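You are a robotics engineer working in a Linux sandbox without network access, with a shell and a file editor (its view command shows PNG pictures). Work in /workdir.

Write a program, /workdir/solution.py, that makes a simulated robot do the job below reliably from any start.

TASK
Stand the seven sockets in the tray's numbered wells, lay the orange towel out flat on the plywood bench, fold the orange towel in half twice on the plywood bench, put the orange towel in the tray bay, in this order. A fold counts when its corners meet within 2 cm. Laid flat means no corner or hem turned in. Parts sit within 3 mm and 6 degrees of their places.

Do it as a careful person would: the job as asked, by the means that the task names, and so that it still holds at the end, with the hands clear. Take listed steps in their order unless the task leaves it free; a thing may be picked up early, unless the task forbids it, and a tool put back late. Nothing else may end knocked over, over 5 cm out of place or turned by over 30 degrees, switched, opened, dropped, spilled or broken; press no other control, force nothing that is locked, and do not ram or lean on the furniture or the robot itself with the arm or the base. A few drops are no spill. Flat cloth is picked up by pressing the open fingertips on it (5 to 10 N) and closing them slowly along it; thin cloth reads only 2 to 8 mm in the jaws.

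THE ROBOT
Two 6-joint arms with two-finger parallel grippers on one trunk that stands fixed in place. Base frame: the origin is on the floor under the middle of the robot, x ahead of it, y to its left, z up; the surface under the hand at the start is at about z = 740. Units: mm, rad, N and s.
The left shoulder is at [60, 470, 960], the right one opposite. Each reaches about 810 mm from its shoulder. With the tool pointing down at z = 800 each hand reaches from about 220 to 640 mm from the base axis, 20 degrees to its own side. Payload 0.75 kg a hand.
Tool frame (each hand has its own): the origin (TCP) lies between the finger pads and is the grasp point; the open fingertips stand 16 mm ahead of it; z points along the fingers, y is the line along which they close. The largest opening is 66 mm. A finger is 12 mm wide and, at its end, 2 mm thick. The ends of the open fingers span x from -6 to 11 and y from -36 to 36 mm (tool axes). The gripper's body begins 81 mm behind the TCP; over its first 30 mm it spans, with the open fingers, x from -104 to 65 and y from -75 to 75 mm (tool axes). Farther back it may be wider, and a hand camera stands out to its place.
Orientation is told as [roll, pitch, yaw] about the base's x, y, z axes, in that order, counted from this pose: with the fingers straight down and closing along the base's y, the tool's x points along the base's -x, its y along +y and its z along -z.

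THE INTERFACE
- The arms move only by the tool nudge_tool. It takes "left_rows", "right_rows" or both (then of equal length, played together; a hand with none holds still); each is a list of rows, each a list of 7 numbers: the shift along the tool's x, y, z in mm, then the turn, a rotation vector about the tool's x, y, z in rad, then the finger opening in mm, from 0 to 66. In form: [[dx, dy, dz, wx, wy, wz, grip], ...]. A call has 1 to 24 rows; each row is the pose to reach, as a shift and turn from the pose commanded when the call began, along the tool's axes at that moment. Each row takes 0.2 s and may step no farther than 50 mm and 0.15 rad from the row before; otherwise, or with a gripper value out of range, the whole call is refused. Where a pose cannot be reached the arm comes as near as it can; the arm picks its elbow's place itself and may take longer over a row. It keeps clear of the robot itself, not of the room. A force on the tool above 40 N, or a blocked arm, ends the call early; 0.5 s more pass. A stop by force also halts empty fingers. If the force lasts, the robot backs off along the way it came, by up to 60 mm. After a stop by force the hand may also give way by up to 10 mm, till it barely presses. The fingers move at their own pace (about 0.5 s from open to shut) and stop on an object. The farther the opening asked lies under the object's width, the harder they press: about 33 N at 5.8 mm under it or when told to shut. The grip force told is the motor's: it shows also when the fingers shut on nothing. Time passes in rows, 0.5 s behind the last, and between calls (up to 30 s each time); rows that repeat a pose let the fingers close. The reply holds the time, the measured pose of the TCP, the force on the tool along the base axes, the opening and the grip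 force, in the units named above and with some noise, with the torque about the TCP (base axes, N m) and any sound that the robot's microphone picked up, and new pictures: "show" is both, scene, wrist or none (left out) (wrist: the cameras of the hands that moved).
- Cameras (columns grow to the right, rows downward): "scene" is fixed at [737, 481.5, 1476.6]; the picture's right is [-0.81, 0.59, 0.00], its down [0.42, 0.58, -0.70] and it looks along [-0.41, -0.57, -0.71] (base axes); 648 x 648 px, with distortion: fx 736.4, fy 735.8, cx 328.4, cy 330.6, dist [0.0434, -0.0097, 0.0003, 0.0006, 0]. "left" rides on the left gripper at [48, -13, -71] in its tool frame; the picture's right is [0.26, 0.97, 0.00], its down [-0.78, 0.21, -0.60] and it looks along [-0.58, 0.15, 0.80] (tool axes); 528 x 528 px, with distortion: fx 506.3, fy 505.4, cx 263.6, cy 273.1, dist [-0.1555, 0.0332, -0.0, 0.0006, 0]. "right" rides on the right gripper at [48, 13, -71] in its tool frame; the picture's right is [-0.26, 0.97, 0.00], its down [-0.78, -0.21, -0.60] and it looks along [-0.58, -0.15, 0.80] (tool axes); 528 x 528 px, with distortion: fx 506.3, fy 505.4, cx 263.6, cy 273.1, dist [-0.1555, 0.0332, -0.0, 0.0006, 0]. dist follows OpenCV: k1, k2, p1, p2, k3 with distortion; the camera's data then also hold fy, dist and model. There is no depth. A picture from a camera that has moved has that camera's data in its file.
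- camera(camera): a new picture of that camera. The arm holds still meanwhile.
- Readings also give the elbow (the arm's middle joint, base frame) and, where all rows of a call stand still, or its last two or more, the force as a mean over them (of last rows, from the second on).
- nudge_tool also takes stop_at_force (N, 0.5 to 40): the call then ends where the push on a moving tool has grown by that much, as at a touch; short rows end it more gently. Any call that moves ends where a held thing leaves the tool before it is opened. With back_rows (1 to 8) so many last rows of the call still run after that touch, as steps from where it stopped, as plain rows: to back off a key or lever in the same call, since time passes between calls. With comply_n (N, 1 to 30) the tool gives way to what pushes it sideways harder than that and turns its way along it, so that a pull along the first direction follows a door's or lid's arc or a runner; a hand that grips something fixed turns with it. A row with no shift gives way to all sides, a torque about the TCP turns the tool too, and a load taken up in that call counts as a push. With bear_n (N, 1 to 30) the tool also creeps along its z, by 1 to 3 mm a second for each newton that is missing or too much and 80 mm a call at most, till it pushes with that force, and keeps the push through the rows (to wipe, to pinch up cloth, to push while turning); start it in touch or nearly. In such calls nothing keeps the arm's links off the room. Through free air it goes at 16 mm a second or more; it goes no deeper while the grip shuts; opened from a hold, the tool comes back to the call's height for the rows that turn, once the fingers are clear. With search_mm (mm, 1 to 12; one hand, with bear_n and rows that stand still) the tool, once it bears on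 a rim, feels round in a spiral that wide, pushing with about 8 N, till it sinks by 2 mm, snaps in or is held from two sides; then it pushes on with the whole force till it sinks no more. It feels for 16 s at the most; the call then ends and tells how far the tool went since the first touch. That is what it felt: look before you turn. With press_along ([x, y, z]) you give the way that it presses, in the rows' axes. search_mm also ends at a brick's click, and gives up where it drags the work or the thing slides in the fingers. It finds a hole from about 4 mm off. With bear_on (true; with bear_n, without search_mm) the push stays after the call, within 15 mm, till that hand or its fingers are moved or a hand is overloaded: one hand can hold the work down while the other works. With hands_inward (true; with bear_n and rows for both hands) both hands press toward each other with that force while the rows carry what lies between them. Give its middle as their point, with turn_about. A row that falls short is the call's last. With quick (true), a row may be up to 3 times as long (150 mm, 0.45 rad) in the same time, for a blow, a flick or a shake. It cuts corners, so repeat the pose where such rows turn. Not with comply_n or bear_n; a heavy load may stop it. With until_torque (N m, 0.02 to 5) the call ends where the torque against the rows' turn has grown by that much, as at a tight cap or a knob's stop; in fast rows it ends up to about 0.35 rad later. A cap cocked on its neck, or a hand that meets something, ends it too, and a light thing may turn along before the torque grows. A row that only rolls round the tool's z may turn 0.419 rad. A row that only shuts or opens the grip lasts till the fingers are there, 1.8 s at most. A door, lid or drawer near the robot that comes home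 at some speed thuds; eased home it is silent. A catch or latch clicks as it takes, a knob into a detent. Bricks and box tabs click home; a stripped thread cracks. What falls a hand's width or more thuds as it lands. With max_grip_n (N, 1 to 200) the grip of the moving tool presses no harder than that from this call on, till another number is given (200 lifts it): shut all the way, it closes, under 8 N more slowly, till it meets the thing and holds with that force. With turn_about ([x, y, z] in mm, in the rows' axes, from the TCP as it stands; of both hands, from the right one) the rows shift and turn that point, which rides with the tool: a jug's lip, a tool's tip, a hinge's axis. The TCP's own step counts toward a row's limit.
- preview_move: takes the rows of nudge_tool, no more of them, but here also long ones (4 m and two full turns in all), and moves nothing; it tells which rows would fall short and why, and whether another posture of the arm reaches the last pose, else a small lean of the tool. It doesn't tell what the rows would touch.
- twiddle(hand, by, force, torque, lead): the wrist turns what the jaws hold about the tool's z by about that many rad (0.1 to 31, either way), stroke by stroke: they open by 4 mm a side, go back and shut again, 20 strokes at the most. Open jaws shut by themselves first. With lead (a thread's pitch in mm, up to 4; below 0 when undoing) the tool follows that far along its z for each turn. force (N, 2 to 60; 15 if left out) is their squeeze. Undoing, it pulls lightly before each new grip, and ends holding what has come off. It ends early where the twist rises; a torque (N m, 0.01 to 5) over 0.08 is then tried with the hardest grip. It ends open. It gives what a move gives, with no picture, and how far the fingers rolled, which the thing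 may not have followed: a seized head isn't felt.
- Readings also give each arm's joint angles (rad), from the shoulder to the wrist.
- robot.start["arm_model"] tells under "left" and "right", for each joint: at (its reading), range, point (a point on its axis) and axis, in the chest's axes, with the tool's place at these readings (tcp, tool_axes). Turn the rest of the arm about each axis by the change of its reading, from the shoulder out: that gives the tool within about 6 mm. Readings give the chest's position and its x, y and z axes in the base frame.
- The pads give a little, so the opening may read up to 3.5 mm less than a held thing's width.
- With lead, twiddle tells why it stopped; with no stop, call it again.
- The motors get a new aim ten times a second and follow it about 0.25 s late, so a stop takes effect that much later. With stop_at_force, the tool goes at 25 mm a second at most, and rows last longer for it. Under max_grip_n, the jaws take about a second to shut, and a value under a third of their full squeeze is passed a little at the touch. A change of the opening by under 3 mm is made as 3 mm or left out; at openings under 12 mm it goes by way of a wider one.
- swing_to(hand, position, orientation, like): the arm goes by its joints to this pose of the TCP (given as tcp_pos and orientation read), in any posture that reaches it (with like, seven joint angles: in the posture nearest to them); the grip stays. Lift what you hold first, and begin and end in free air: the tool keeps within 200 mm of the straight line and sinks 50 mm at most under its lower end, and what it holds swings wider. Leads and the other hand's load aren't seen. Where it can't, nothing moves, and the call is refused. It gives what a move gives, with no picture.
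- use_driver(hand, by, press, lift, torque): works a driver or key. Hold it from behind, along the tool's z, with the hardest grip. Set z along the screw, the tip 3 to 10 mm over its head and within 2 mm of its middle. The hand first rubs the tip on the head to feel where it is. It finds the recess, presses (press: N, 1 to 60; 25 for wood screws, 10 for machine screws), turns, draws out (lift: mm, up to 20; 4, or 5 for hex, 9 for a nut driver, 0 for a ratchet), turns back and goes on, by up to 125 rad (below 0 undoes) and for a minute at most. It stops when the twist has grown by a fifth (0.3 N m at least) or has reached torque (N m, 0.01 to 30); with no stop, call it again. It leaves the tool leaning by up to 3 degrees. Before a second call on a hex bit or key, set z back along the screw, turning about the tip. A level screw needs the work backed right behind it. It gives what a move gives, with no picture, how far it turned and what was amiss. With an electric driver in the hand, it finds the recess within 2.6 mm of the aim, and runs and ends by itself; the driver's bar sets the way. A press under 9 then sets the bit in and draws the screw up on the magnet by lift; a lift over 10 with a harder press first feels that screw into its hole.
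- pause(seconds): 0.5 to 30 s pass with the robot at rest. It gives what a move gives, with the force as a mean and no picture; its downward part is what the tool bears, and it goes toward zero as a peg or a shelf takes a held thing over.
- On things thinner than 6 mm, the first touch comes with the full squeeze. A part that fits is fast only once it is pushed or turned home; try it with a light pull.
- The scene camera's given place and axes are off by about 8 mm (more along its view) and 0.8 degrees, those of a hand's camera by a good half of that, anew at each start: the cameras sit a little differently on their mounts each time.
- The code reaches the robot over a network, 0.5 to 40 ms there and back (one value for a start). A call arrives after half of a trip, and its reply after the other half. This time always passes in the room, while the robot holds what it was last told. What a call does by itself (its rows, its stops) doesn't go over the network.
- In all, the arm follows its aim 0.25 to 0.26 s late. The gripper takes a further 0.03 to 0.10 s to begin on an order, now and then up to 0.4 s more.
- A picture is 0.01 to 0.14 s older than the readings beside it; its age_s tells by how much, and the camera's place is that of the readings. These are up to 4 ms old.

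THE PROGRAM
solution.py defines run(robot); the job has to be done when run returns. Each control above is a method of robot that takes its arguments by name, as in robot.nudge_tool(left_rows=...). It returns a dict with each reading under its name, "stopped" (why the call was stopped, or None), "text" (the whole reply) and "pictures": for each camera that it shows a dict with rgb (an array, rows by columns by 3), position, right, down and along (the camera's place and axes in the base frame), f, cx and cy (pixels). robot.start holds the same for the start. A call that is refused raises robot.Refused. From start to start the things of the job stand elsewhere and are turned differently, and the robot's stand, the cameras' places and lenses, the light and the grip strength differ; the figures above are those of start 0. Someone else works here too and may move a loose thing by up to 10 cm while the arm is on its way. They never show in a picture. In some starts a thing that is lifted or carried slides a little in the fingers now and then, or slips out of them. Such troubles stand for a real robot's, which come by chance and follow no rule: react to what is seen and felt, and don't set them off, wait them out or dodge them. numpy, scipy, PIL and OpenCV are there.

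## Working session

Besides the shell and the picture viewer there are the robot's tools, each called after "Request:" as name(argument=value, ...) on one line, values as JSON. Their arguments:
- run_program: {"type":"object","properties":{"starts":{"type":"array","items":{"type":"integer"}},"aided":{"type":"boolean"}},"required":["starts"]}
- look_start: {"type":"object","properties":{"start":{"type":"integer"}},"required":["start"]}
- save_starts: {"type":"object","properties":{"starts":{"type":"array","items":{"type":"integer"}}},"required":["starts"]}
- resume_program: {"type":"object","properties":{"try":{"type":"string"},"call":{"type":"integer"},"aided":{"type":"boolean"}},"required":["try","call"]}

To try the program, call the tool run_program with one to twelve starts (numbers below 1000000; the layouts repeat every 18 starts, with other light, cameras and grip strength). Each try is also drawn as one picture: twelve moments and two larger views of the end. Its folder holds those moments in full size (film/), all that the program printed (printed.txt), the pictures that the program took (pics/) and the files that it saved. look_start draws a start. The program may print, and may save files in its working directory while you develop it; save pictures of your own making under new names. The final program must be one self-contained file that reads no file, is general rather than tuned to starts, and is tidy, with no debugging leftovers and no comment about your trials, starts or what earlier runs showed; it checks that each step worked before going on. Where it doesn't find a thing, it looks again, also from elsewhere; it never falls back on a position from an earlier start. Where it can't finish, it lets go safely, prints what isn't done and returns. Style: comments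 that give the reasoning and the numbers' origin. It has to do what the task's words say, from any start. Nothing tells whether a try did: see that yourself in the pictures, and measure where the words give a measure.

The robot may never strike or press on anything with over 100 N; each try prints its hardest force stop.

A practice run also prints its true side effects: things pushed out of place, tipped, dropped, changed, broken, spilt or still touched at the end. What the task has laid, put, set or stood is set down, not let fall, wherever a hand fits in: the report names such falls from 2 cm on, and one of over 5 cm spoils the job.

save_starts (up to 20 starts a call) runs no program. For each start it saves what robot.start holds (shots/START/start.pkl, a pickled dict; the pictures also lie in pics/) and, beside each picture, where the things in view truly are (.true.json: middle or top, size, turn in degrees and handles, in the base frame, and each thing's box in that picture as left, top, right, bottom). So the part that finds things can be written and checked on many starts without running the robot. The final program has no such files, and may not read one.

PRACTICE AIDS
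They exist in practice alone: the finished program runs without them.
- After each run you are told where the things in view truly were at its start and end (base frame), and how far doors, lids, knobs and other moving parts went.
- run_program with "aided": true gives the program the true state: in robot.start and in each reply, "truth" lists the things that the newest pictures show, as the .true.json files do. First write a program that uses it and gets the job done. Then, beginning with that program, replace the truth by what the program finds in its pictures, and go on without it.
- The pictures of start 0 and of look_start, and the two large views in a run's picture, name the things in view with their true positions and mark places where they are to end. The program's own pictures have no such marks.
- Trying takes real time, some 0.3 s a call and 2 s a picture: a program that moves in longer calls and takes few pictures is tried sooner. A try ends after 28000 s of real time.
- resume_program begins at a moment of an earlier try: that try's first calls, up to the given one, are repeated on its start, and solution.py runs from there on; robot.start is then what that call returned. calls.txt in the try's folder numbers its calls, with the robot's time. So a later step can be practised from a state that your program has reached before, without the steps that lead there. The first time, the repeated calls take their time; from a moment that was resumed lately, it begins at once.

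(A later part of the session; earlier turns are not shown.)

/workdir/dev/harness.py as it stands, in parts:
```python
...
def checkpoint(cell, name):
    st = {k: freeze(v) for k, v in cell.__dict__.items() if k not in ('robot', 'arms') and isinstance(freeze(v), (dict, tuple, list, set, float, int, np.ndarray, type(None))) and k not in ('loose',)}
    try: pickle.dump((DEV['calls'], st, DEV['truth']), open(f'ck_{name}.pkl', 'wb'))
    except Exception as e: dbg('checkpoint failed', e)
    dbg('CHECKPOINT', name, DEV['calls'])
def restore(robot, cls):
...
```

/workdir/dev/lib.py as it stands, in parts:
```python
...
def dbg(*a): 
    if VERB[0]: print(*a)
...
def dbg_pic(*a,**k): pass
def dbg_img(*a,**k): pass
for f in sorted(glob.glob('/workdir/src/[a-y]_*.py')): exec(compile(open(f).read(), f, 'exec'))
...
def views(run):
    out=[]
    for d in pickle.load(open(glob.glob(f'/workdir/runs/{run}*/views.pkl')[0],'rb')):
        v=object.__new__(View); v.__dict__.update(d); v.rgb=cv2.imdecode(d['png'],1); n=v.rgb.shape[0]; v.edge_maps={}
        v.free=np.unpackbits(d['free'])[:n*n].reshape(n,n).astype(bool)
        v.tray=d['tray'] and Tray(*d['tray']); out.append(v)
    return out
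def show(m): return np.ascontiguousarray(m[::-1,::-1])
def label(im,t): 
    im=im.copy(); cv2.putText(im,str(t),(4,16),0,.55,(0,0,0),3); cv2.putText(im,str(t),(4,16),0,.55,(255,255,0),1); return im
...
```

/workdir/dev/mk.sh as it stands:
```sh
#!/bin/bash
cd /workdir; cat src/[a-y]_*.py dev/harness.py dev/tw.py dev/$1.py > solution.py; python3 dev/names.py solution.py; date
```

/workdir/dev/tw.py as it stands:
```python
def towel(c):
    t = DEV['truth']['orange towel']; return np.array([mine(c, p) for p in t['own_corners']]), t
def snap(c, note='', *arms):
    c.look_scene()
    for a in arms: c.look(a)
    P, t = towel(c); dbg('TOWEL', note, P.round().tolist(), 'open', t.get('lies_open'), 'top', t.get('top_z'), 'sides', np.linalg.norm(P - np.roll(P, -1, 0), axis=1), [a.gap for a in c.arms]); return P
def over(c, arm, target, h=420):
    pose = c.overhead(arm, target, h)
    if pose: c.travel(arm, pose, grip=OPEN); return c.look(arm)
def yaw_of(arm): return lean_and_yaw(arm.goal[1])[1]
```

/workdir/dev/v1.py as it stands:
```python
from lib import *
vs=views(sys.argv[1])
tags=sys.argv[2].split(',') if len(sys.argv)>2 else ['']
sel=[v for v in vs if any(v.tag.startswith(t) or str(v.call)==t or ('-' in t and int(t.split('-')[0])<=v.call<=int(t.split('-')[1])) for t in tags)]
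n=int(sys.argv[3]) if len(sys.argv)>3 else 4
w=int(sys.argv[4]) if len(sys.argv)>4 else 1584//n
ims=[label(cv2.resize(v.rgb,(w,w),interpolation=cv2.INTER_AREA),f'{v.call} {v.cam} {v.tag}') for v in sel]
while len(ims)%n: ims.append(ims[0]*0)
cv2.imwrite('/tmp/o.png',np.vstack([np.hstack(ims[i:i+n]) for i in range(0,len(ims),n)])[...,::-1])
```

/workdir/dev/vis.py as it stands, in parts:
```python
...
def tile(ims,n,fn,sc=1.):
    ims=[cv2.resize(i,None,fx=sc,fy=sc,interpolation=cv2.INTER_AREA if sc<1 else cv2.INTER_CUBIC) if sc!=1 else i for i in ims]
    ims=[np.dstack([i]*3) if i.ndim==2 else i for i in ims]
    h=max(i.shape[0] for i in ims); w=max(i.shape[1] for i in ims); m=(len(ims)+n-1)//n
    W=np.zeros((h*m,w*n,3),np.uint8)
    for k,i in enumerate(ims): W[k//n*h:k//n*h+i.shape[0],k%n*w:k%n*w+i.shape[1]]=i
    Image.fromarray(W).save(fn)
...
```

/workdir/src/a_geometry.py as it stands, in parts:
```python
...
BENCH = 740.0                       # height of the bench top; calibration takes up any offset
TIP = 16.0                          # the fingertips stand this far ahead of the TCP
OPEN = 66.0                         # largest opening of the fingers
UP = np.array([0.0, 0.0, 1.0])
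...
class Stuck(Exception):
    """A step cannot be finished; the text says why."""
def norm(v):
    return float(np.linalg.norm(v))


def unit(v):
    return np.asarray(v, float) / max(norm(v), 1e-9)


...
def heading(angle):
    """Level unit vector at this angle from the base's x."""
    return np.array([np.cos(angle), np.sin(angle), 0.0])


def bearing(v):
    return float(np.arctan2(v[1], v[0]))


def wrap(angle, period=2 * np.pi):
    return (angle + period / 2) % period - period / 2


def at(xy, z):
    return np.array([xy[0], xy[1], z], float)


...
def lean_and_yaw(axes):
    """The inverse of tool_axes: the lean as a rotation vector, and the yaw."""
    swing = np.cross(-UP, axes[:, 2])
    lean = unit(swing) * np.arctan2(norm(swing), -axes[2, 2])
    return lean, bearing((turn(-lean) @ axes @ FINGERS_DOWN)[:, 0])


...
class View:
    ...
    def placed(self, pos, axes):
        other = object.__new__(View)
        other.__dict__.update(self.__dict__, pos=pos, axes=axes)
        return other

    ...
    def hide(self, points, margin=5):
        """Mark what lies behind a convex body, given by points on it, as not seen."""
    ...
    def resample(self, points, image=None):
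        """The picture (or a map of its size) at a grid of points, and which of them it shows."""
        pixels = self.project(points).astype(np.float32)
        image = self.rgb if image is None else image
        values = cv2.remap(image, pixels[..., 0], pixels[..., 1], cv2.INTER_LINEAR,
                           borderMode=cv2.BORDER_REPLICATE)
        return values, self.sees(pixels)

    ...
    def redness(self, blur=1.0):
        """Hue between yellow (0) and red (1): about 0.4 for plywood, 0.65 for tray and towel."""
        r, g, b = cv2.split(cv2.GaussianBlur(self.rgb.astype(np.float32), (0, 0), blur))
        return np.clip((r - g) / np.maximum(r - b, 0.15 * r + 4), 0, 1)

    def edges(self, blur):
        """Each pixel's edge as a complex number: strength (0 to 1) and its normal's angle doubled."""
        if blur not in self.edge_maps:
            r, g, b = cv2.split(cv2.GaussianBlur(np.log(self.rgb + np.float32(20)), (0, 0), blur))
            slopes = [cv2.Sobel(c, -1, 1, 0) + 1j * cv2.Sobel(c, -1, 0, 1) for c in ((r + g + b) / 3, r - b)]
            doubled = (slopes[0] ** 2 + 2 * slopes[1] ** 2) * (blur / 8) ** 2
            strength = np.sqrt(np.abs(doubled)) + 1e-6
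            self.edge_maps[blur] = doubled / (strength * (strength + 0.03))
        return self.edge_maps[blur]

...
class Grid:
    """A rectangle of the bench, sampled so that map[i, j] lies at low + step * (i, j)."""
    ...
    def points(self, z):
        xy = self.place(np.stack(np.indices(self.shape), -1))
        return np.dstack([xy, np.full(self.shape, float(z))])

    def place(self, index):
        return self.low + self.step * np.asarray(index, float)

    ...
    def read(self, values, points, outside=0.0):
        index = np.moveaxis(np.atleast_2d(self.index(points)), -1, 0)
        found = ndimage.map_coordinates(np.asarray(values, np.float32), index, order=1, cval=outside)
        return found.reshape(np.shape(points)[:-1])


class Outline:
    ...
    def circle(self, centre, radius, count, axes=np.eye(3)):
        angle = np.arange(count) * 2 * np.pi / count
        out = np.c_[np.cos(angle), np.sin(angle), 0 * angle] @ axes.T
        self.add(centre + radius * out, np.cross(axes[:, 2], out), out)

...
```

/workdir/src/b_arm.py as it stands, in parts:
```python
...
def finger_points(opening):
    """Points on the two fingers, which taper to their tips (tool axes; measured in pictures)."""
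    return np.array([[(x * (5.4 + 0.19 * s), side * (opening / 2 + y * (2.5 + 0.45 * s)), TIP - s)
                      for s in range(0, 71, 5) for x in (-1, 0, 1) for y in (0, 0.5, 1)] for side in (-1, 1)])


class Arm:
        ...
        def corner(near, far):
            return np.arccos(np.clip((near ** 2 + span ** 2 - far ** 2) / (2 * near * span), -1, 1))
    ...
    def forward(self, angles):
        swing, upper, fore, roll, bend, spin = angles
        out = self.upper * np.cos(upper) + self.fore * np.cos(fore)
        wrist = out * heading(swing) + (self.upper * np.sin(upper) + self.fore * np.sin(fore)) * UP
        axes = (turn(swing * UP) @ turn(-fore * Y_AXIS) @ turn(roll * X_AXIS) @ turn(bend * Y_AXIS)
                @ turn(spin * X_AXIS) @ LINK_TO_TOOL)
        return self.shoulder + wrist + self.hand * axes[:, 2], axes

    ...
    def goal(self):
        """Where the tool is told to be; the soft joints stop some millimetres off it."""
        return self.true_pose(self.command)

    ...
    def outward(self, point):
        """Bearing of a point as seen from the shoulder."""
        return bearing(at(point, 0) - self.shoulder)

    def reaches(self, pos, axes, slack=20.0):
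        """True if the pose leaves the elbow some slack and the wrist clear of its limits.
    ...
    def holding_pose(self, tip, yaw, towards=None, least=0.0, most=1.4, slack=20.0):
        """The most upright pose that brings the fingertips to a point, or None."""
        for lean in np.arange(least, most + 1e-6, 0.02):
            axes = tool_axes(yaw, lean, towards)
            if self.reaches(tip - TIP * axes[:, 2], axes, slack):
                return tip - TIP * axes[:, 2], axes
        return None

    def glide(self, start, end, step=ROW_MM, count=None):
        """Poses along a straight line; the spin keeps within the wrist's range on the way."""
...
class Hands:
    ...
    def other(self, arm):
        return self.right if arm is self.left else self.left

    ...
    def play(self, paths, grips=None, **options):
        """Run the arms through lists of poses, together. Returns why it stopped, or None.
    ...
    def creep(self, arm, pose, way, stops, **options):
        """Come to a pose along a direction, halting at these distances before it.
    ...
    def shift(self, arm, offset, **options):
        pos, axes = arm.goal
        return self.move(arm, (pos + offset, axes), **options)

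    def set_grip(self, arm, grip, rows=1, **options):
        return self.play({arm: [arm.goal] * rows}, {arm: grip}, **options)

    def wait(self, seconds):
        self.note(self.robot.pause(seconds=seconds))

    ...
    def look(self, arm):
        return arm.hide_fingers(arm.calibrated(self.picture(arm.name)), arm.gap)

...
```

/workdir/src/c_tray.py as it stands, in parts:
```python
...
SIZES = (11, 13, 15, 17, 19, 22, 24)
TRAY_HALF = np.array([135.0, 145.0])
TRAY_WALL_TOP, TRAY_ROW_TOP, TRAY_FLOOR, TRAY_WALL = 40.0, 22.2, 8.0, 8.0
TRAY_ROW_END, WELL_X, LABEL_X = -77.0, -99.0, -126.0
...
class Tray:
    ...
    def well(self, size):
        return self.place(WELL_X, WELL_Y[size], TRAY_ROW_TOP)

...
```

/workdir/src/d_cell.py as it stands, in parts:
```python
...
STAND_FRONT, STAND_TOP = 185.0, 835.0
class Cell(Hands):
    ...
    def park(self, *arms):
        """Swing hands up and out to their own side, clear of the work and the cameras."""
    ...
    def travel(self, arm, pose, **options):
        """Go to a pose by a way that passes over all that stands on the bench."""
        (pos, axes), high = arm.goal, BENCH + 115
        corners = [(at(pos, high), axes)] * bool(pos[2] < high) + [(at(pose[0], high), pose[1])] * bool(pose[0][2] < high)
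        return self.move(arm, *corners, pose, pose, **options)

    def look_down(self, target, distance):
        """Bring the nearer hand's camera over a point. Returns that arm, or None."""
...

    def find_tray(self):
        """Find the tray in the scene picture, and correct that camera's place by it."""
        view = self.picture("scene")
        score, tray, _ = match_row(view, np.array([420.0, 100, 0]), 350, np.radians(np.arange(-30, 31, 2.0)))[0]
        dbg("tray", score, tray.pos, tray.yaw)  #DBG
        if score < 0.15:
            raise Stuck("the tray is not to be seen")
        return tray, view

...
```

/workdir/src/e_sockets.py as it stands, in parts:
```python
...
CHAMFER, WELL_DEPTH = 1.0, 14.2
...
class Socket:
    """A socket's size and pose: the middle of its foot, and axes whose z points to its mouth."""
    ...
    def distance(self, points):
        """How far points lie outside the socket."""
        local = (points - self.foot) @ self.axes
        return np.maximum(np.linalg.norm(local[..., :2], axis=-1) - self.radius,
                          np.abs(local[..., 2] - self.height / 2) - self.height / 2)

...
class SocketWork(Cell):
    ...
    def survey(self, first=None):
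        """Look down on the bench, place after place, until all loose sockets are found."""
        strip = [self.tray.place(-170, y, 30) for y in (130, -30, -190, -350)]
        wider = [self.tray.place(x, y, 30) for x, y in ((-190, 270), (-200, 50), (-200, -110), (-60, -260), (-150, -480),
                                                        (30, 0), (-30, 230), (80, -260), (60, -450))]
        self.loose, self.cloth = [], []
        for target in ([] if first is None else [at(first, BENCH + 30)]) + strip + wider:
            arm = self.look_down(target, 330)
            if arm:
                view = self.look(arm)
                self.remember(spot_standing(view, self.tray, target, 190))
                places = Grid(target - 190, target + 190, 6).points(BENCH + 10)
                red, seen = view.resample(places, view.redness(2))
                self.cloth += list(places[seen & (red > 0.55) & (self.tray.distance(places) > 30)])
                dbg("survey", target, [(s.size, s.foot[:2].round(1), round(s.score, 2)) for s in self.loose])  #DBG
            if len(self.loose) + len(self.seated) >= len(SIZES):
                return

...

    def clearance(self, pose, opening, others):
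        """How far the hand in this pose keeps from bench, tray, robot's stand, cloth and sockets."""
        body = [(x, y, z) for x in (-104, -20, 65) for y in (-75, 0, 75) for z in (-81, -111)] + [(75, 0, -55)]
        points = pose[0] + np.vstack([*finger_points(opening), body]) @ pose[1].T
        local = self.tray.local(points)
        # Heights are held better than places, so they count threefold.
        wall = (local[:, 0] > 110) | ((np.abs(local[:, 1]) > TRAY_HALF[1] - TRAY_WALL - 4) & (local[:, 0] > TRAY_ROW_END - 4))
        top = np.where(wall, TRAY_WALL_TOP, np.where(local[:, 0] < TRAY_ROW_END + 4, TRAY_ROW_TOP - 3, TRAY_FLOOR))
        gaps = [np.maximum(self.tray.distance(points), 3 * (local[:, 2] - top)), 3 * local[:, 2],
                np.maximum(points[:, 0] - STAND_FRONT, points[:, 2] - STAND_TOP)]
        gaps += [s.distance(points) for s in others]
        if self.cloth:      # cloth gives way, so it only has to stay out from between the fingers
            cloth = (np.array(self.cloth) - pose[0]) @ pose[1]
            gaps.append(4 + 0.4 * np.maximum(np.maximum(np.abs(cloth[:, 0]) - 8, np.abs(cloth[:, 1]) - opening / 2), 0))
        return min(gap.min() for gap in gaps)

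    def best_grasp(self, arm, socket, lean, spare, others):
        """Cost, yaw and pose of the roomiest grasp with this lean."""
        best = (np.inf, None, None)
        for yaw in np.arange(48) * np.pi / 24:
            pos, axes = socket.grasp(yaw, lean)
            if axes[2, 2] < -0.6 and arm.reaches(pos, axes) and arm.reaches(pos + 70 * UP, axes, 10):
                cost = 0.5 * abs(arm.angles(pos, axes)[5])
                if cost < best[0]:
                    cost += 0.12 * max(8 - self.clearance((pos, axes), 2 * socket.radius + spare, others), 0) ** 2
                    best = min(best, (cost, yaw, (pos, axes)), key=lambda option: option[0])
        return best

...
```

```bash
cd /workdir; grep -v "  mv" runs/013_start7/log.txt | cut -c1-260;  grep "reach\|stopped" runs/013_start7/log.txt | cut -c1-300; cd dev; python3 v1.py 013 "" 5
```

```text
[246 359s] restored /workdir/runs/011_start7/ck_sockets.pkl
[247 359s] TOWEL start [[545.0, -319.0, 743.0], [582.0, -208.0, 743.0], [345.0, -310.0, 743.0], [519.0, -436.0, 743.0]] open 0.27 top 803.00 sides [117.  258.  215.6 119.6] [66.0, 65.6]
[253 374s] pinch right [ 369.7 -308.   743. ] [-2.4 -0.5 -1. ] [ 369.4 -304.6  741.8] 3.70 8.60
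[262 393s] TOWEL strip [[602.0, -461.0, 743.0], [466.0, -469.0, 743.0], [296.0, -127.0, 747.0], [334.0, -353.0, 744.0]] open 0.38 top 796.00 sides [136.2 381.5 229.2 289.5] [66.0, 65.6]
[269 410s] pinch right [ 585.5 -442.8  743. ] [ 1.3 -0.5  2.8] [ 590.  -440.5  743. ] 8.20 5.10
[276 422s] pinch left [ 313.2 -145.8  747. ] [ 0.8  0.1 -0.6] [ 318.7 -148.8  741.7] 5.10 6.10
[278 422s] yaws -0.82 -0.82
[281 428s] TOWEL stretch [[457.0, -607.0, 1066.0], [441.0, -464.0, 836.0], [444.0, -100.0, 1054.0], [420.0, -330.0, 912.0]] open 0.16 top 1079.00 sides [271.3 424.3 271.4 319.2] [3.7, 7.5]
[287 438s] TOWEL diag [[318.0, -604.0, 743.0], [498.0, -452.0, 754.0], [321.0, -105.0, 773.0], [361.0, -316.0, 743.0]] open 0.43 top 778.00 sides [236.5 389.6 215.9 292. ] [3.7, 66.0]
[287 438s] CHECKPOINT diag 287
[294 451s] pinch right [ 473.9 -447.   754. ] [0.4 0.3 1.2] [ 477.3 -446.   741.9] 11.60 5.30
[294 451s] yaw -0.20
[299 457s] TOWEL long [[368.0, -269.0, 752.0], [536.0, -147.0, 745.0], [475.0, -131.0, 1104.0], [416.0, -155.0, 896.0]] open 0.17 top 1129.00 sides [207.7 364.5 217.5 189.8] [3.7, 0.0]
[303 462s] TOWEL laid [[368.0, -273.0, 752.0], [530.0, -148.0, 743.0], [278.0, -140.0, 777.0], [438.0, -114.0, 782.0]] open 0.33 top 798.00 sides [204.8 254.4 162.3 176.3] [3.7, 0.0]
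[311 476s] TOWEL flat [[368.0, -272.0, 752.0], [530.0, -148.0, 743.0], [261.0, -156.0, 765.0], [439.0, -114.0, 782.0]] open 0.34 top 798.00 sides [204.2 270.  183.9 175.8] [66.0, 66.0]
[311 476s] CHECKPOINT flat 311
[311 476s] real time 222.56
[294 451s]    mv r tip [ 477.3 -446.   741.9] goal-p [-6.4 -3.9 -8.7] rot [-0.6  1.  -0. ] F [0.4 0.  5.8] gap 11.60 stopped in row 7 (right hand): the held thing left the tool; the commanded pose is now the measured one ['stopped in row 7 (right hand): the held thing left the tool; the commanded po
```

View /tmp/o.png

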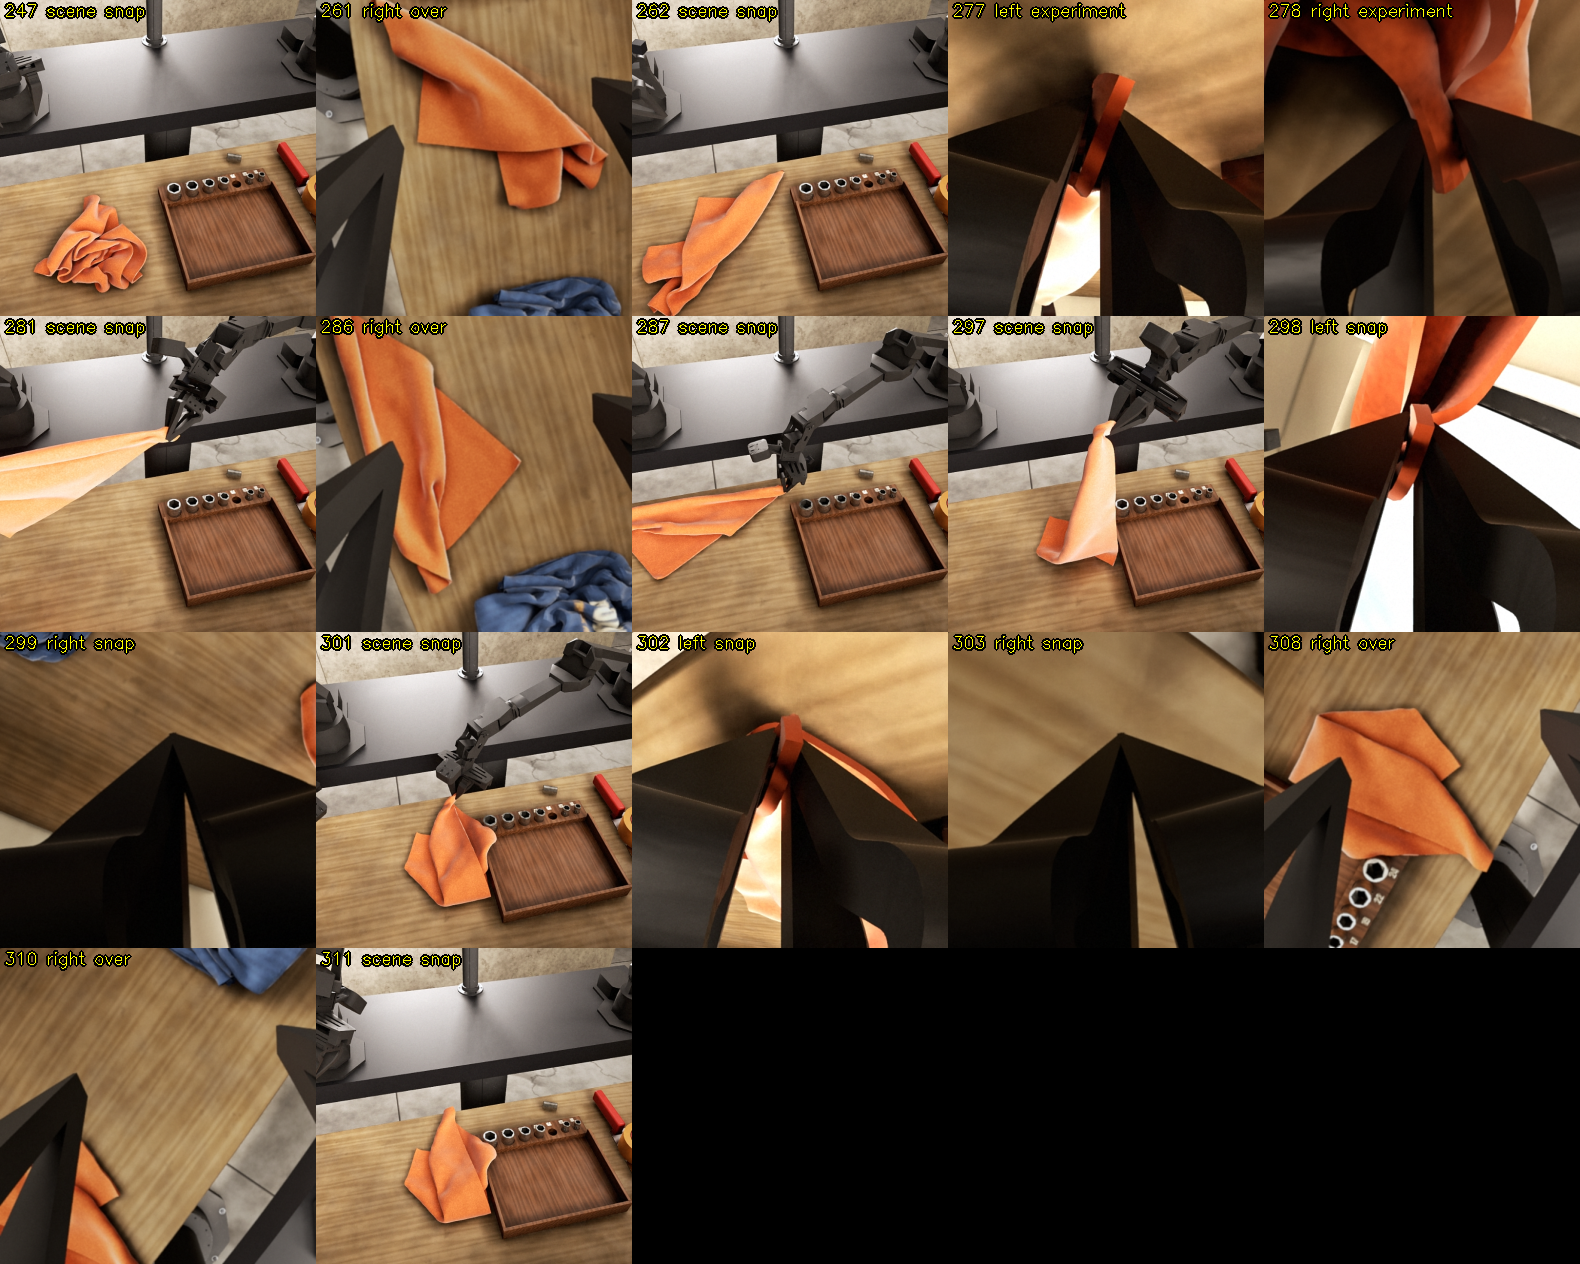

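```bash
cd /workdir; grep -B7 -A1 "294 451s\] pinch" runs/013_start7/log.txt | cut -c1-130; cd dev; cat > q.py <<'E'
from lib import *
ims=[]
for run,calls in (('013',(261,286,308)),('012',(261,283)),('011_start15',(42,))):
  for v in views(run):
    if v.call in calls:
        r=v.redness(1.0); rgb=v.rgb.astype(np.float32)
        g=Grid((200,-680),(720,-20),1.0)
        a,seen=v.resample(g.points(743)); b,_=v.resample(g.points(743),r)
        a[~seen]=0; b[~seen]=0
        h=np.histogram(b[seen],bins=20,range=(0,1))[0]; print(v.call,(100*h/h.sum()).round().astype(int))
        ims.append(np.vstack([show(a),show(cv2.applyColorMap((b*255).astype(np.uint8),cv2.COLORMAP_TURBO)[...,::-1])]))
tile(ims,6,'/tmp/o.png',0.4)
E
python3 q.py
```

```text
[288 442s]    mv r tip [ 477.4 -444.3  792. ] goal-p [-3.4 -2.5 -3. ] rot [-0.8  0.4  0.5] F [-0.2  0.5  1.9] gap 40.10  
[289 444s]    mv r tip [ 473.8 -445.8  770.6] goal-p [-3.4 -3.7 -3.6] rot [-0.9  0.2  0.4] F [0.2 0.  1.3] gap 40.10  
[290 444s]    mv r tip [ 473.7 -447.9  757.2] goal-p [-3.2 -3.  -2.8] rot [-0.5  0.2  0.2] F [ 0.5 -0.2  1.1] gap 40.10  
[291 445s]    mv r tip [ 474.4 -446.7  751.2] goal-p [-3.7 -3.3 -4.1] rot [-0.4  0.4 -0.2] F [0.6 0.  0.5] gap 40.10  
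[292 446s]    mv r tip [ 474.8 -446.6  742.2] goal-p [-4.  -3.4 -5.1] rot [-0.4  0.6 -0.2] F [0.2 0.2 4. ] gap 40.10  
[293 447s]    mv r tip [ 475.5 -446.7  741.3] goal-p [-4.7 -3.3 -8.2] rot [-0.4  0.7 -0.2] F [-4.2 -0.9 13.9] gap 40.10  
[294 451s]    mv r tip [ 477.3 -446.   741.9] goal-p [-6.4 -3.9 -8.7] rot [-0.6  1.  -0. ] F [0.4 0.  5.8] gap 11.60 stopped in ro
[294 451s] pinch right [ 473.9 -447.   754. ] [0.4 0.3 1.2] [ 477.3 -446.   741.9] 11.60 5.30
[294 451s] yaw -0.20
261 [ 6  0  0  0  0  1  1  5 26 29  8  5  7  5  4  1  0  0  0  0]
286 [ 8  0  0  0  0  0  0  1 15 44  7  3  9  9  4  1  0  0  0  0]
308 [ 0  0  0  0  0  1  2  8 27 28  5  6 11  6  3  2  0  0  0  0]
261 [ 0  0  0  1  1  1  2 10 21 16 22  6 13  4  2  2  0  0  0  0]
283 [ 0  0  0  0  0  1  2  9 24 20  8 20 10  3  1  1  0  0  0  0]
```

View /tmp/o.png

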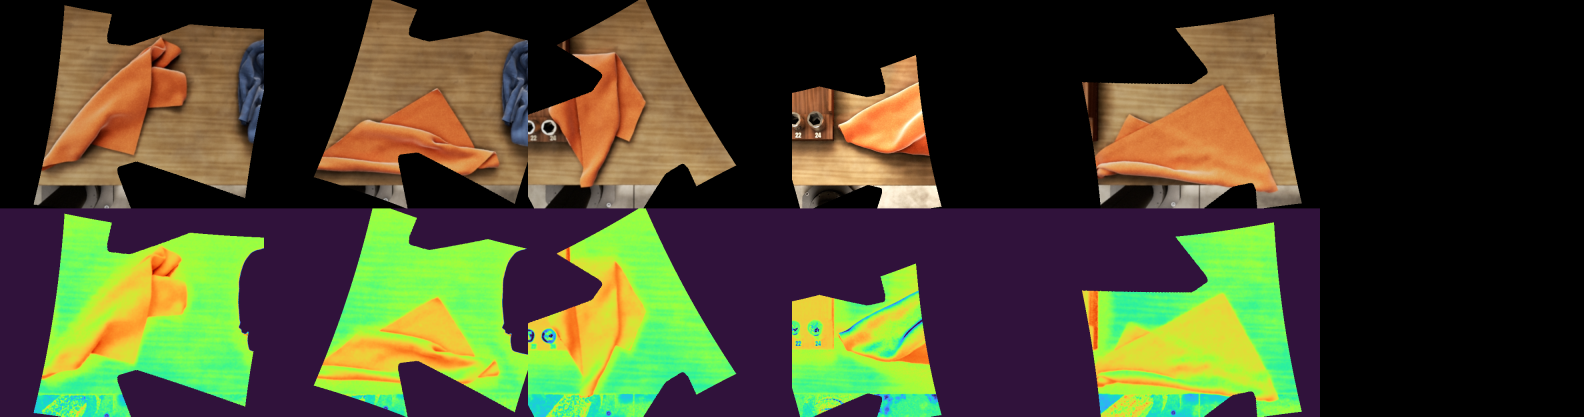

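```bash
cd /workdir/dev; cat > q.py <<'E'
from lib import *
pics=[]
for run,calls in (('013',(261,308)),('012',(261,283))):
  pics+=[v.rgb for v in views(run) if v.call in calls]
for run in ('011_start15','011_start5','010_start0','010_start11','010_start16'):
    vs=[v for v in views(run) if v.tag=='survey']; 
    def red(v): 
        f=v.rgb.astype(int); return ((f[...,0]-f[...,1])>80).sum()
    pics.append(max(vs,key=red).rgb)
ims=[]
def cm(x): return cv2.applyColorMap((np.clip(x,0,1)*255).astype(np.uint8),cv2.COLORMAP_TURBO)[...,::-1]
for p in pics:
    f=cv2.GaussianBlur(p.astype(np.float32),(0,0),1.0); r,g,b=cv2.split(f)
    ims.append(np.vstack([p,cm((r-g)/130),cm((r-g+0.25*(b-g))/130+0.1)]))
tile(ims,9,'/tmp/o.png',0.333)
E
python3 q.py
```

```text
(no output)
```

View /tmp/o.png

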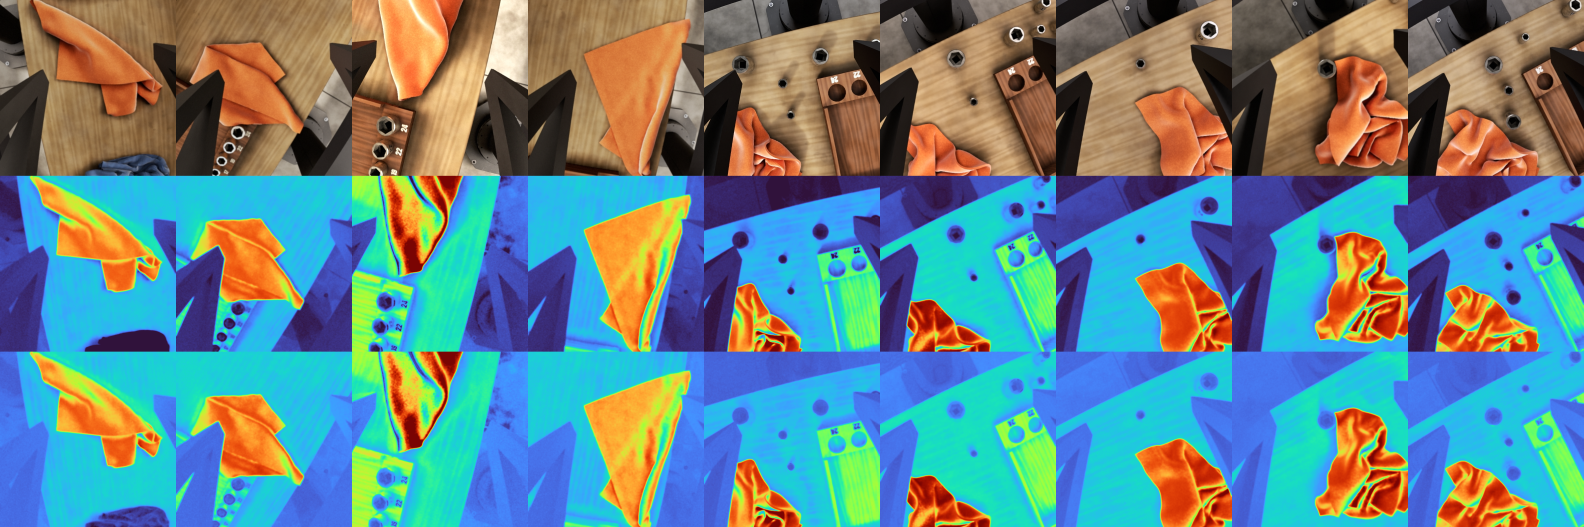

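```bash
cd /workdir; python3 - <<'E'
p='src/e_sockets.py'; s=open(p).read()
a=s.index('    def clearance'); b=s.index('    def best_grasp')
s=s[:a]+s[b:]
s=s.replace('''                    cost += 0.12 * max(8 - self.clearance((pos, axes), 2 * socket.radius + spare, others), 0) ** 2
''','''                    room = self.clearance((pos, axes), 2 * socket.radius + spare, others, self.cloth)
                    cost += 0.12 * max(8 - room, 0) ** 2
''')
s=s.replace('''                red, seen = view.resample(places, view.redness(2))
                self.cloth += list(places[seen & (red > 0.55) & (self.tray.distance(places) > 30)])''','''                orange, seen = view.resample(places, view.orange(self.tray))
                self.cloth += list(places[seen & (orange > 0.5)])''')
open(p,'w').write(s)
p='src/d_cell.py'; s=open(p).read()
s=s.replace('''    def find_tray(self):''','''    def clearance(self, pose, opening, sockets, cloth=()):
        """How far the hand in this pose keeps from bench, tray, robot's stand, sockets and cloth."""
        body = [(x, y, z) for x in (-104, -20, 65) for y in (-75, -38, 0, 38, 75) for z in (-81, -111)] + [(75, 0, -55)]
        points = pose[0] + np.vstack([*finger_points(opening), body]) @ pose[1].T
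        local = self.tray.local(points)
        # Heights are held better than places, so they count threefold.
        wall = (local[:, 0] > 110) | ((np.abs(local[:, 1]) > TRAY_HALF[1] - TRAY_WALL - 4) & (local[:, 0] > TRAY_ROW_END - 4))
        top = np.where(wall, TRAY_WALL_TOP, np.where(local[:, 0] < TRAY_ROW_END + 4, TRAY_ROW_TOP - 3, TRAY_FLOOR))
        gaps = [np.maximum(self.tray.distance(points), 3 * (local[:, 2] - top)), 3 * local[:, 2],
                np.maximum(points[:, 0] - STAND_FRONT, points[:, 2] - STAND_TOP)]
        gaps += [socket.distance(points) for socket in sockets]
        if len(cloth):      # cloth gives way, so it only has to stay out from between the fingers
            cloth = (np.array(cloth) - pose[0]) @ pose[1]
            gaps.append(4 + 0.4 * np.maximum(np.maximum(np.abs(cloth[:, 0]) - 8, np.abs(cloth[:, 1]) - opening / 2), 0))
        return min(gap.min() for gap in gaps)

    def find_tray(self):''')
open(p,'w').write(s)
p='src/a_geometry.py'; s=open(p).read()
s=s.replace('''    def edges(self, blur):''','''    def orange(self, tray):
        """0 on plywood, about 1 on the towel, whose red exceeds its green by some 100 levels."""
        r, g, _ = cv2.split(cv2.GaussianBlur(self.rgb.astype(np.float32), (0, 0), 0.8))
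        warm = (r - g)[self.free & (r - g > 15)]
        wood = min(np.percentile(warm, 30), 48) if warm.size else 35
        beside = self.placed(self.pos, self.axes)
        beside.hide(tray.corners(), 3)      # the tray's wood is half way to orange
        return ((r - g - wood) / (100 - wood) - 0.4 * (self.free & ~beside.free)).astype(np.float32)

    def edges(self, blur):''')
open(p,'w').write(s)
E
cat > src/f_towel.py <<'E'
# ======================================================================================
# The towel
# ======================================================================================

LONG, SHORT, THICK = 425.0, 300.0, 4.0      # the towel, measured in pictures
DIAGONAL = float(np.hypot(LONG, SHORT))
INSET = 28.0        # a corner is pinched this far in, where it is wide enough for both fingertips


class Tip:
    """A point of the towel's outline that may be a corner."""

    def __init__(self, point, inward, score):
        self.point, self.inward, self.score = point, inward, score

    @property
    def hold(self):
        return self.point + INSET * self.inward


class Shape:
    """The towel's outline on the bench, as points 1 mm apart, counter-clockwise."""

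    def __init__(self, grid, mask):
        contour = max(cv2.findContours(mask.astype(np.uint8), cv2.RETR_EXTERNAL, cv2.CHAIN_APPROX_NONE)[0], key=len)
        ring = ndimage.gaussian_filter1d(grid.place(contour[:, 0, ::-1]), 1.2, axis=0, mode="wrap")
        self.area = cv2.contourArea(ring.astype(np.float32), True)
        ring, self.area = ring[::int(np.sign(self.area)) or 1], abs(self.area)
        run = np.r_[0, np.cumsum(np.linalg.norm(np.diff(ring, axis=0), axis=1))]
        steps = np.arange(run[-1])
        self.ring = np.c_[np.interp(steps, run, ring[:, 0]), np.interp(steps, run, ring[:, 1]), np.full(len(steps), BENCH)]
        self.middle = at(grid.place(np.argwhere(mask).mean(0)), BENCH)

    def straight(self, index, way):
        """The outline leaving a point: a point on it, its direction and how far it runs straight."""
        line = None
        for length in (20, 26, 34, 44, 58, 75, 100):
            points = self.ring[(index + way * np.arange(4, length)) % len(self.ring)]
            mean = points.mean(0)
            along = np.linalg.svd(points - mean, full_matrices=False)[2][0]
            if line and np.abs(np.cross(points - mean, along)[:, 2]).max() > 1.3:
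                break
            line = mean, along * np.sign(along @ (points[-1] - points[0])), length
        return line

    def tips(self):
        """The outline's points, scored by how like a corner they are.

        Two hems meet sharply, square or (where the corner is creased) narrower, and run on
        straight; where folds make a point, it is blunt or its sides bend.
        """
        back, ahead = (np.roll(self.ring, k, 0) - self.ring for k in (16, -16))
        bend = np.arctan2(np.cross(ahead, back)[:, 2], (ahead * back).sum(1)) % (2 * np.pi)
        found = []
        for index in np.flatnonzero((bend == ndimage.minimum_filter1d(bend, 25, mode="wrap")) & (bend < 2.3)):
            (p, a, run_a), (q, b, run_b) = self.straight(index, 1), self.straight(index, -1)
            angle = np.arccos(np.clip(a @ b, -1, 1))
            meet = p + a * np.cross(q - p, b)[2] / (np.cross(a, b)[2] + 1e-9)
            blunt = norm(meet - self.ring[index]) * np.tan(angle / 2)
            square = np.exp(-((angle - np.pi / 2) / (0.22 if angle > np.pi / 2 else 0.75)) ** 2)
            score = square * np.sqrt(min(run_a, 60) * min(run_b, 60)) / 60 / (1 + (blunt / 4) ** 2)
            found.append(Tip(self.ring[index], unit(a + b), max(score, 0.02)))
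            found[-1].features = (angle, blunt, run_a, run_b)  #DBG
        return sorted(found, key=lambda tip: -tip.score)

    def box(self):
        """Corners of the smallest rectangle round it: near left, near right, far right, far left."""
        corners = cv2.boxPoints(cv2.minAreaRect(self.ring[:, :2].astype(np.float32)))
        corners = np.c_[corners, np.full(4, BENCH)]
        return corners[np.argsort([(bearing(c - corners.mean(0)) - np.pi / 2) % (2 * np.pi) for c in corners])]

    def gaps(self, points):
        return np.array([np.linalg.norm(self.ring - point, axis=1).min() for point in points])


class TowelWork(Cell):
    """Spreads the towel, folds it and lays it in the bay."""

    def spot(self, x, y, z=0.0):
        """A point of the free bench right of the tray: x from the bench's edge, y from the tray's side."""
        return self.tray.place(-250 + x, -TRAY_HALF[1] - y, z)

    # ---- finding ----

    def scan(self, near=None):
        """Look down on the towel until its whole outline has been seen."""
        grid = Grid(self.spot(-90, 700), self.spot(560, -330), 1.0)
        points, cover = grid.points(BENCH + THICK), np.full(grid.shape, np.inf)
        searches = [self.spot(x, y) for x, y in ((170, 230), (330, 120), (330, 400), (100, 480), (200, -150))]
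        target, mask, tried = searches.pop(0) if near is None else near, None, []
        for _ in range(8):
            arm = self.look_down(target, 450) or self.look_down(target, 330)
            tried.append(target)
            if arm:
                view = self.look(arm)
                orange, seen = view.resample(points, view.orange(self.tray))
                cover = np.where(seen, np.minimum(cover, orange), cover)    # folds hide bench, never the reverse
            labels, count = ndimage.label(ndimage.binary_closing(np.isfinite(cover) & (cover > 0.4), iterations=2))
            sizes = np.bincount(labels.ravel())[1:]
            if not count or sizes.max() < 2000:
                if not searches:
                    break
                target = searches.pop(0)
                continue
            mask = ndimage.binary_fill_holes(labels == 1 + sizes.argmax())
            unseen = points[ndimage.binary_dilation(mask, iterations=3) & ~mask & np.isinf(cover)]
            if len(unseen) < 12:
                break
            # Aim a little beyond the unseen stretch that lies farthest from all aims so far.
            edge = unseen[np.min([np.linalg.norm(unseen - aim, axis=1) for aim in tried], 0).argmax()]
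            target = unseen[np.linalg.norm(unseen - edge, axis=1) < 250].mean(0)
        if mask is None:
            raise Stuck("the towel is not to be seen")
        shape = Shape(grid, mask)
        dbg_scan(self, grid, mask, shape)  #DBG
        return shape

    # ---- handling ----

    def pinch_pose(self, arm, point, along, goal=None, turned=0.0, opening=40.0):
        """Cost and pose of the best pinch whose ridge runs about along this direction.

        The wrist must be left room to turn the cloth by an angle on its way to goal.
        """
        best, out = (np.inf, None), arm.outward(point)
        swing = 0.0 if goal is None else turned - wrap(arm.outward(goal) - out)
        sockets = [Socket(size, self.tray.well(size) - WELL_DEPTH * UP) for size in SIZES]
        for off in (0, -0.25, 0.25, -0.5, 0.5):
            towards = out + wrap(bearing(along) + off - out, np.pi)
            for yaw in (towards, towards + np.pi):
                spin = max(abs(wrap(yaw - out)), abs(wrap(yaw - out) + swing))
                pose = arm.holding_pose(at(point, BENCH + THICK), yaw, towards, most=0.7) if spin < 2.75 else None
                if pose and self.clearance(pose, opening, sockets) > 6:
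                    cost = 2 * abs(off) + 0.2 * spin + norm(lean_and_yaw(pose[1])[0])
                    best = min(best, (cost, pose), key=lambda option: option[0])
        return best

    def pinch(self, arm, pose, opening=40.0, force=7.0):
        """Press the fingertips on the cloth and close them slowly. True if cloth is in the jaws."""
        self.travel(arm, (pose[0] + 45 * UP, pose[1]), grip=opening)
        miss = self.creep(arm, (pose[0] + 6 * UP, pose[1]), -UP, (20, 8, 0))
        free = arm.force[2]
        for _ in range(2):
            for step in (10, 4, 4, 4, 4):       # the arm yields about 1 mm to a newton
                self.shift(arm, -step * UP, step=5)
                if arm.force[2] - free > force - 1.5:
                    break
            pressed = arm.force[2] - free  #DBG
            if not self.play({arm: [arm.goal] * 12}, {arm: np.r_[np.linspace(arm.gap - 4, 0, 9), 0, 0, 0]}):
                break
            arm.grip = arm.gap
        self.set_grip(arm, 0, rows=2) if arm.grip else None
        dbg("pinch", arm.name, "miss", miss, "tip", arm.tip, "lean", norm(lean_and_yaw(pose[1])[0]), "force", pressed, arm.force[2] - free, "GAP", arm.gap)  #DBG
        return arm.gap > 1.0

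    def sweep(self, routes, speed=150.0, **options):
        """Lead the fingertips through lists of (point, yaw), the arms in step, at this many mm/s."""
        routes = {arm: [(arm.goal[0] + TIP * arm.goal[1][:, 2], lean_and_yaw(arm.goal[1])[1])] + list(route)
                  for arm, route in routes.items()}
        paths = {arm: [] for arm in routes}
        for leg in range(len(next(iter(routes.values()))) - 1):
            count = max(int(np.ceil(norm(route[leg + 1][0] - route[leg][0]) / (0.2 * speed) + 1e-6)) for route in routes.values())
            for arm, route in routes.items():
                (a, _), (b, _) = route[leg:leg + 2]
                yaw_a, yaw_b = (arm.outward(p) + wrap(yaw - arm.outward(p)) for p, yaw in route[leg:leg + 2])
                for k in np.arange(1, count + 1) / count:
                    paths[arm].append(self.carrying_pose(arm, a + k * (b - a), yaw_a + k * (yaw_b - yaw_a)))
        return self.play({arm: path + path[-1:] for arm, path in paths.items()}, **options)

    @staticmethod
    def carrying_pose(arm, tip, yaw):
        """The most upright pose for the fingertips at a point, or as near to it as they come."""
        for short in range(0, 400, 5):
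            pose = arm.holding_pose(tip - short * heading(arm.outward(tip)), yaw, arm.outward(tip), most=1.7, slack=10)
            if pose:
                return pose
        raise Stuck(f"the {arm.name} hand does not reach {tip.round()}")

    def release(self, *arms, opening=30.0):
        self.play({arm: [arm.goal] * 4 for arm in arms}, {arm: np.linspace(8, opening, 4) for arm in arms})
        self.play({arm: arm.glide(arm.goal, (arm.goal[0] + 70 * UP, arm.goal[1]), 20) for arm in arms})

    def give_up_hold(self):
        """After a miss or a slip: lower what still hangs in a hand onto the free bench, and let go."""
        for arm in self.arms:
            if arm.grip == 0 and arm.gap > 1.0 and arm.tip[2] > BENCH + 40:
                self.park(self.other(arm)) if self.other(arm).gap <= 1.0 else None
                yaw = lean_and_yaw(arm.goal[1])[1]
                self.sweep({arm: [(at(self.spot(110, 200), arm.tip[2]), yaw), (self.spot(60, 110, 40), yaw)]})
        self.release(*[arm for arm in self.arms if arm.grip < OPEN])

    def trail(self, tip):
        """Hang the towel from a tip and lay it out in a line that ends where the left hand reaches.

        What hangs lowest, and so trails last, is always a corner.
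        """
        arm, start, end = self.right, self.spot(320, 410), self.spot(60, 15)
        turned = wrap(bearing(start - end) - bearing(tip.inward))
        pose = self.pinch_pose(arm, tip.hold, tip.inward, end, turned)[1]
        self.park(self.left)
        if pose is None or not self.pinch(arm, pose):
            return self.give_up_hold()
        yaw = lean_and_yaw(pose[1])[1]
        route = [(at(tip.hold, BENCH + 160), yaw), ((tip.hold + start) / 2 + 400 * UP, yaw + turned / 2), (start + 540 * UP, yaw + turned / 2)]
        route += [(start + k * (end - start) + z * UP, yaw + turned * (1 + k) / 2) for k, z in ((0, 490), (0.25, 400), (0.7, 170), (1, 10))]
        return self.give_up_hold() if self.sweep({arm: route}) else self.release(arm)

    def shake_out(self, tips, poses, yaws):
        """Lift the towel by two tips, draw it taut between them and lay it down towards the robot."""
        left, right = self.arms
        for arm in self.arms:
            if not self.pinch(arm, poses[arm]):
                return self.give_up_hold()
        span = norm(left.tip - right.tip)
        up = {arm: (at(arm.tip, BENCH + 110), lean_and_yaw(arm.goal[1])[1]) for arm in self.arms}

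        def both(x, z, width):
            return {left: (self.spot(x, 35, z), yaws[left]), right: (self.spot(x, 35 + width, z), yaws[right])}

        def run(*stages, **options):
            return self.sweep({arm: [stage[arm] for stage in stages] for arm in self.arms}, **options)
        if run(up, both(200, 350, span - 10)):
            return self.give_up_hold()
        self.wait(0.5)
        self.sweep({right: [both(200, 350, DIAGONAL - 2 * INSET + 25)[right]]}, stop_at_force=8)
        span = norm(left.tip - right.tip)
        dbg("taut", span, [arm.force for arm in self.arms]); dbg_snap(self, "taut")  #DBG
        span -= 12
        if min(left.gap, right.gap) <= 1.0 or run(both(330, 350, span), both(330, 280, span), both(250, 160, span), both(35, 10, span)):
            return self.give_up_hold()
        self.release(left, right)

    # ---- spreading ----

    @staticmethod
    def flaws(shape):
        """How far the towel falls short of its full rectangle, at its worst place."""
        box = shape.box()
        sides = np.linalg.norm(box - np.roll(box, -1, 0), axis=1)
        rim = np.vstack([np.linspace(a, b, 12) for a, b in zip(box, np.roll(box, -1, 0))])
        return max(LONG - sides.max(), SHORT - sides.min(), shape.gaps(rim).max())

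    def best_pair(self, tips):
        """The two tips that promise most, with each hand's pinch and its yaw for laying down."""
        options = []
        for a in tips[:6]:
            for b in tips[:6]:
                span = norm(a.point - b.point)
                if span > 240 and (a.point - b.point)[1] > 0.3 * span:
                    # A long hem is the aim. Other pairs uncover corners, the farther apart the better.
                    worth = np.interp(span, (240, SHORT + 10, LONG - 40, LONG + 12, LONG + 25), (0.1, 0.25, 1, 1, 0.5))
                    options.append((worth * a.score * b.score, a, b))
        for worth, a, b in sorted(options, key=lambda option: -option[0]):
            line, poses, yaws = bearing(b.point - a.point), {}, {}
            for arm, tip, inward in ((self.left, a, line), (self.right, b, line + np.pi)):
                # With the line between the hands along the bench's edge, the cloth leaves each hand half forward.
                turned = wrap(-np.pi / 2 - line) + wrap(inward + arm.side * np.pi / 4 - bearing(tip.inward))
                poses[arm] = self.pinch_pose(arm, tip.hold, tip.inward, self.spot(35, 230 - 195 * arm.side), turned)[1]
                yaws[arm] = poses[arm] and lean_and_yaw(poses[arm][1])[1] + turned
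            if all(poses.values()):
                return worth, (a, b), poses, yaws
        return 0.0, None, None, None

    def spread(self):
        """Handle the towel until it lies flat; returns its shape."""
        for _ in range(12):
            shape = self.scan()
            dbg("flaws", self.flaws(shape))  #DBG
            if self.flaws(shape) < 12:
                return shape
            tips = shape.tips()
            worth, *pair = self.best_pair(tips)
            dbg("PAIR", worth, pair[0] and [t.point for t in pair[0]])  #DBG
            if worth > 0.04:
                self.shake_out(*pair)
            else:
                self.trail(max(tips, key=lambda tip: (0.15 + tip.score) * norm(tip.point - shape.middle) ** 2
                               * (self.pinch_pose(self.right, tip.hold, tip.inward)[1] is not None)))
        raise Stuck("the towel does not lie flat")
E
cat >> dev/tw.py <<'E'
SCANS = []
def dbg_snap(c, note):
    if DEV['truth']: snap(c, note)
def dbg_scan(c, grid, mask, shape):
    P = None
    if 'orange towel' in DEV['truth']:
        P, t = towel(c); dbg('SCAN area', round(shape.area / LONG / SHORT, 3), 'open', t.get('lies_open'), 'top', t.get('top_z'), P.round().tolist(), np.linalg.norm(P - np.roll(P, -1, 0), axis=1))
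    else: dbg('SCAN area', round(shape.area / LONG / SHORT, 3))
    for tip in shape.tips()[:6]:
        d = np.linalg.norm((P - tip.point)[:, :2], axis=1) if P is not None else np.zeros(1)
        dbg('      tip', tip.point[:2], float(tip.score), np.array(tip.features) * [57.3, 1, 1, 1], f'c{d.argmin()} {d.min():.0f}')
    SCANS.append(dict(call=DEV['calls'], low=grid.low, mask=np.packbits(mask), shape=mask.shape, truth=P)); pickle.dump(SCANS, open('scans.pkl', 'wb'))
E
cat > dev/t4.py <<'E'
def experiment(robot):
    c = restore(robot, TowelWork); L, R = c.arms
    s = c.spread(); dbg('box', s.box())
    c.park(L, R); checkpoint(c, 'flat')
E
cat > dev/sc.py <<'E'
# sheet of scans: mosaic + outline + tips + true corners
from lib import *
run=sys.argv[1]; vs=views(run); sc=pickle.load(open(glob.glob(f'/workdir/runs/{run}*/scans.pkl')[0],'rb'))
lo,hi=(int(x) for x in sys.argv[2].split('-')) if len(sys.argv)>2 else (0,9999)
ims=[]; prev=0
for s in sc:
    mine_=[v for v in vs if v.tag=='scan' and prev<v.call<=s['call']]; prev=s['call']
    if not lo<=s['call']<=hi: continue
    g=Grid(s['low'],s['low']+np.array(s['shape'])-1.001,1.0); g.shape=s['shape']; im=np.zeros(s['shape']+(3,),np.uint8)
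    for v in mine_[::-1]:
        a,seen=v.resample(g.points(744)); im[seen]=a[seen]
    m=np.unpackbits(s['mask'])[:np.prod(s['shape'])].reshape(s['shape']).astype(bool); sh=Shape(g,m)
    def px(p): i=g.index(p); return int(i[1]),int(i[0])
    for p in sh.ring[::3]: cv2.circle(im,px(p),1,(0,255,255),-1)
    if s['truth'] is not None:
        for p in s['truth']: cv2.circle(im,px(p),9,(0,0,255),2)
    for t in sh.tips()[:5]: cv2.line(im,px(t.point),px(t.point-(8+50*t.score)*t.inward),(0,255,0),3)
    ims.append(label(cv2.resize(show(im[40:560,130:790]),None,fx=.6,fy=.6,interpolation=cv2.INTER_AREA),f"{s['call']} n{len(mine_)}"))
tile(ims,4,'/tmp/o.png')
E
sed -i 's/^def dbg_img(\*a,\*\*k): pass/def dbg_img(*a,**k): pass\ndbg_scan=dbg_snap=dbg_img/' dev/lib.py; dev/mk.sh t4
```

```text
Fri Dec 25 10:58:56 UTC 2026
```

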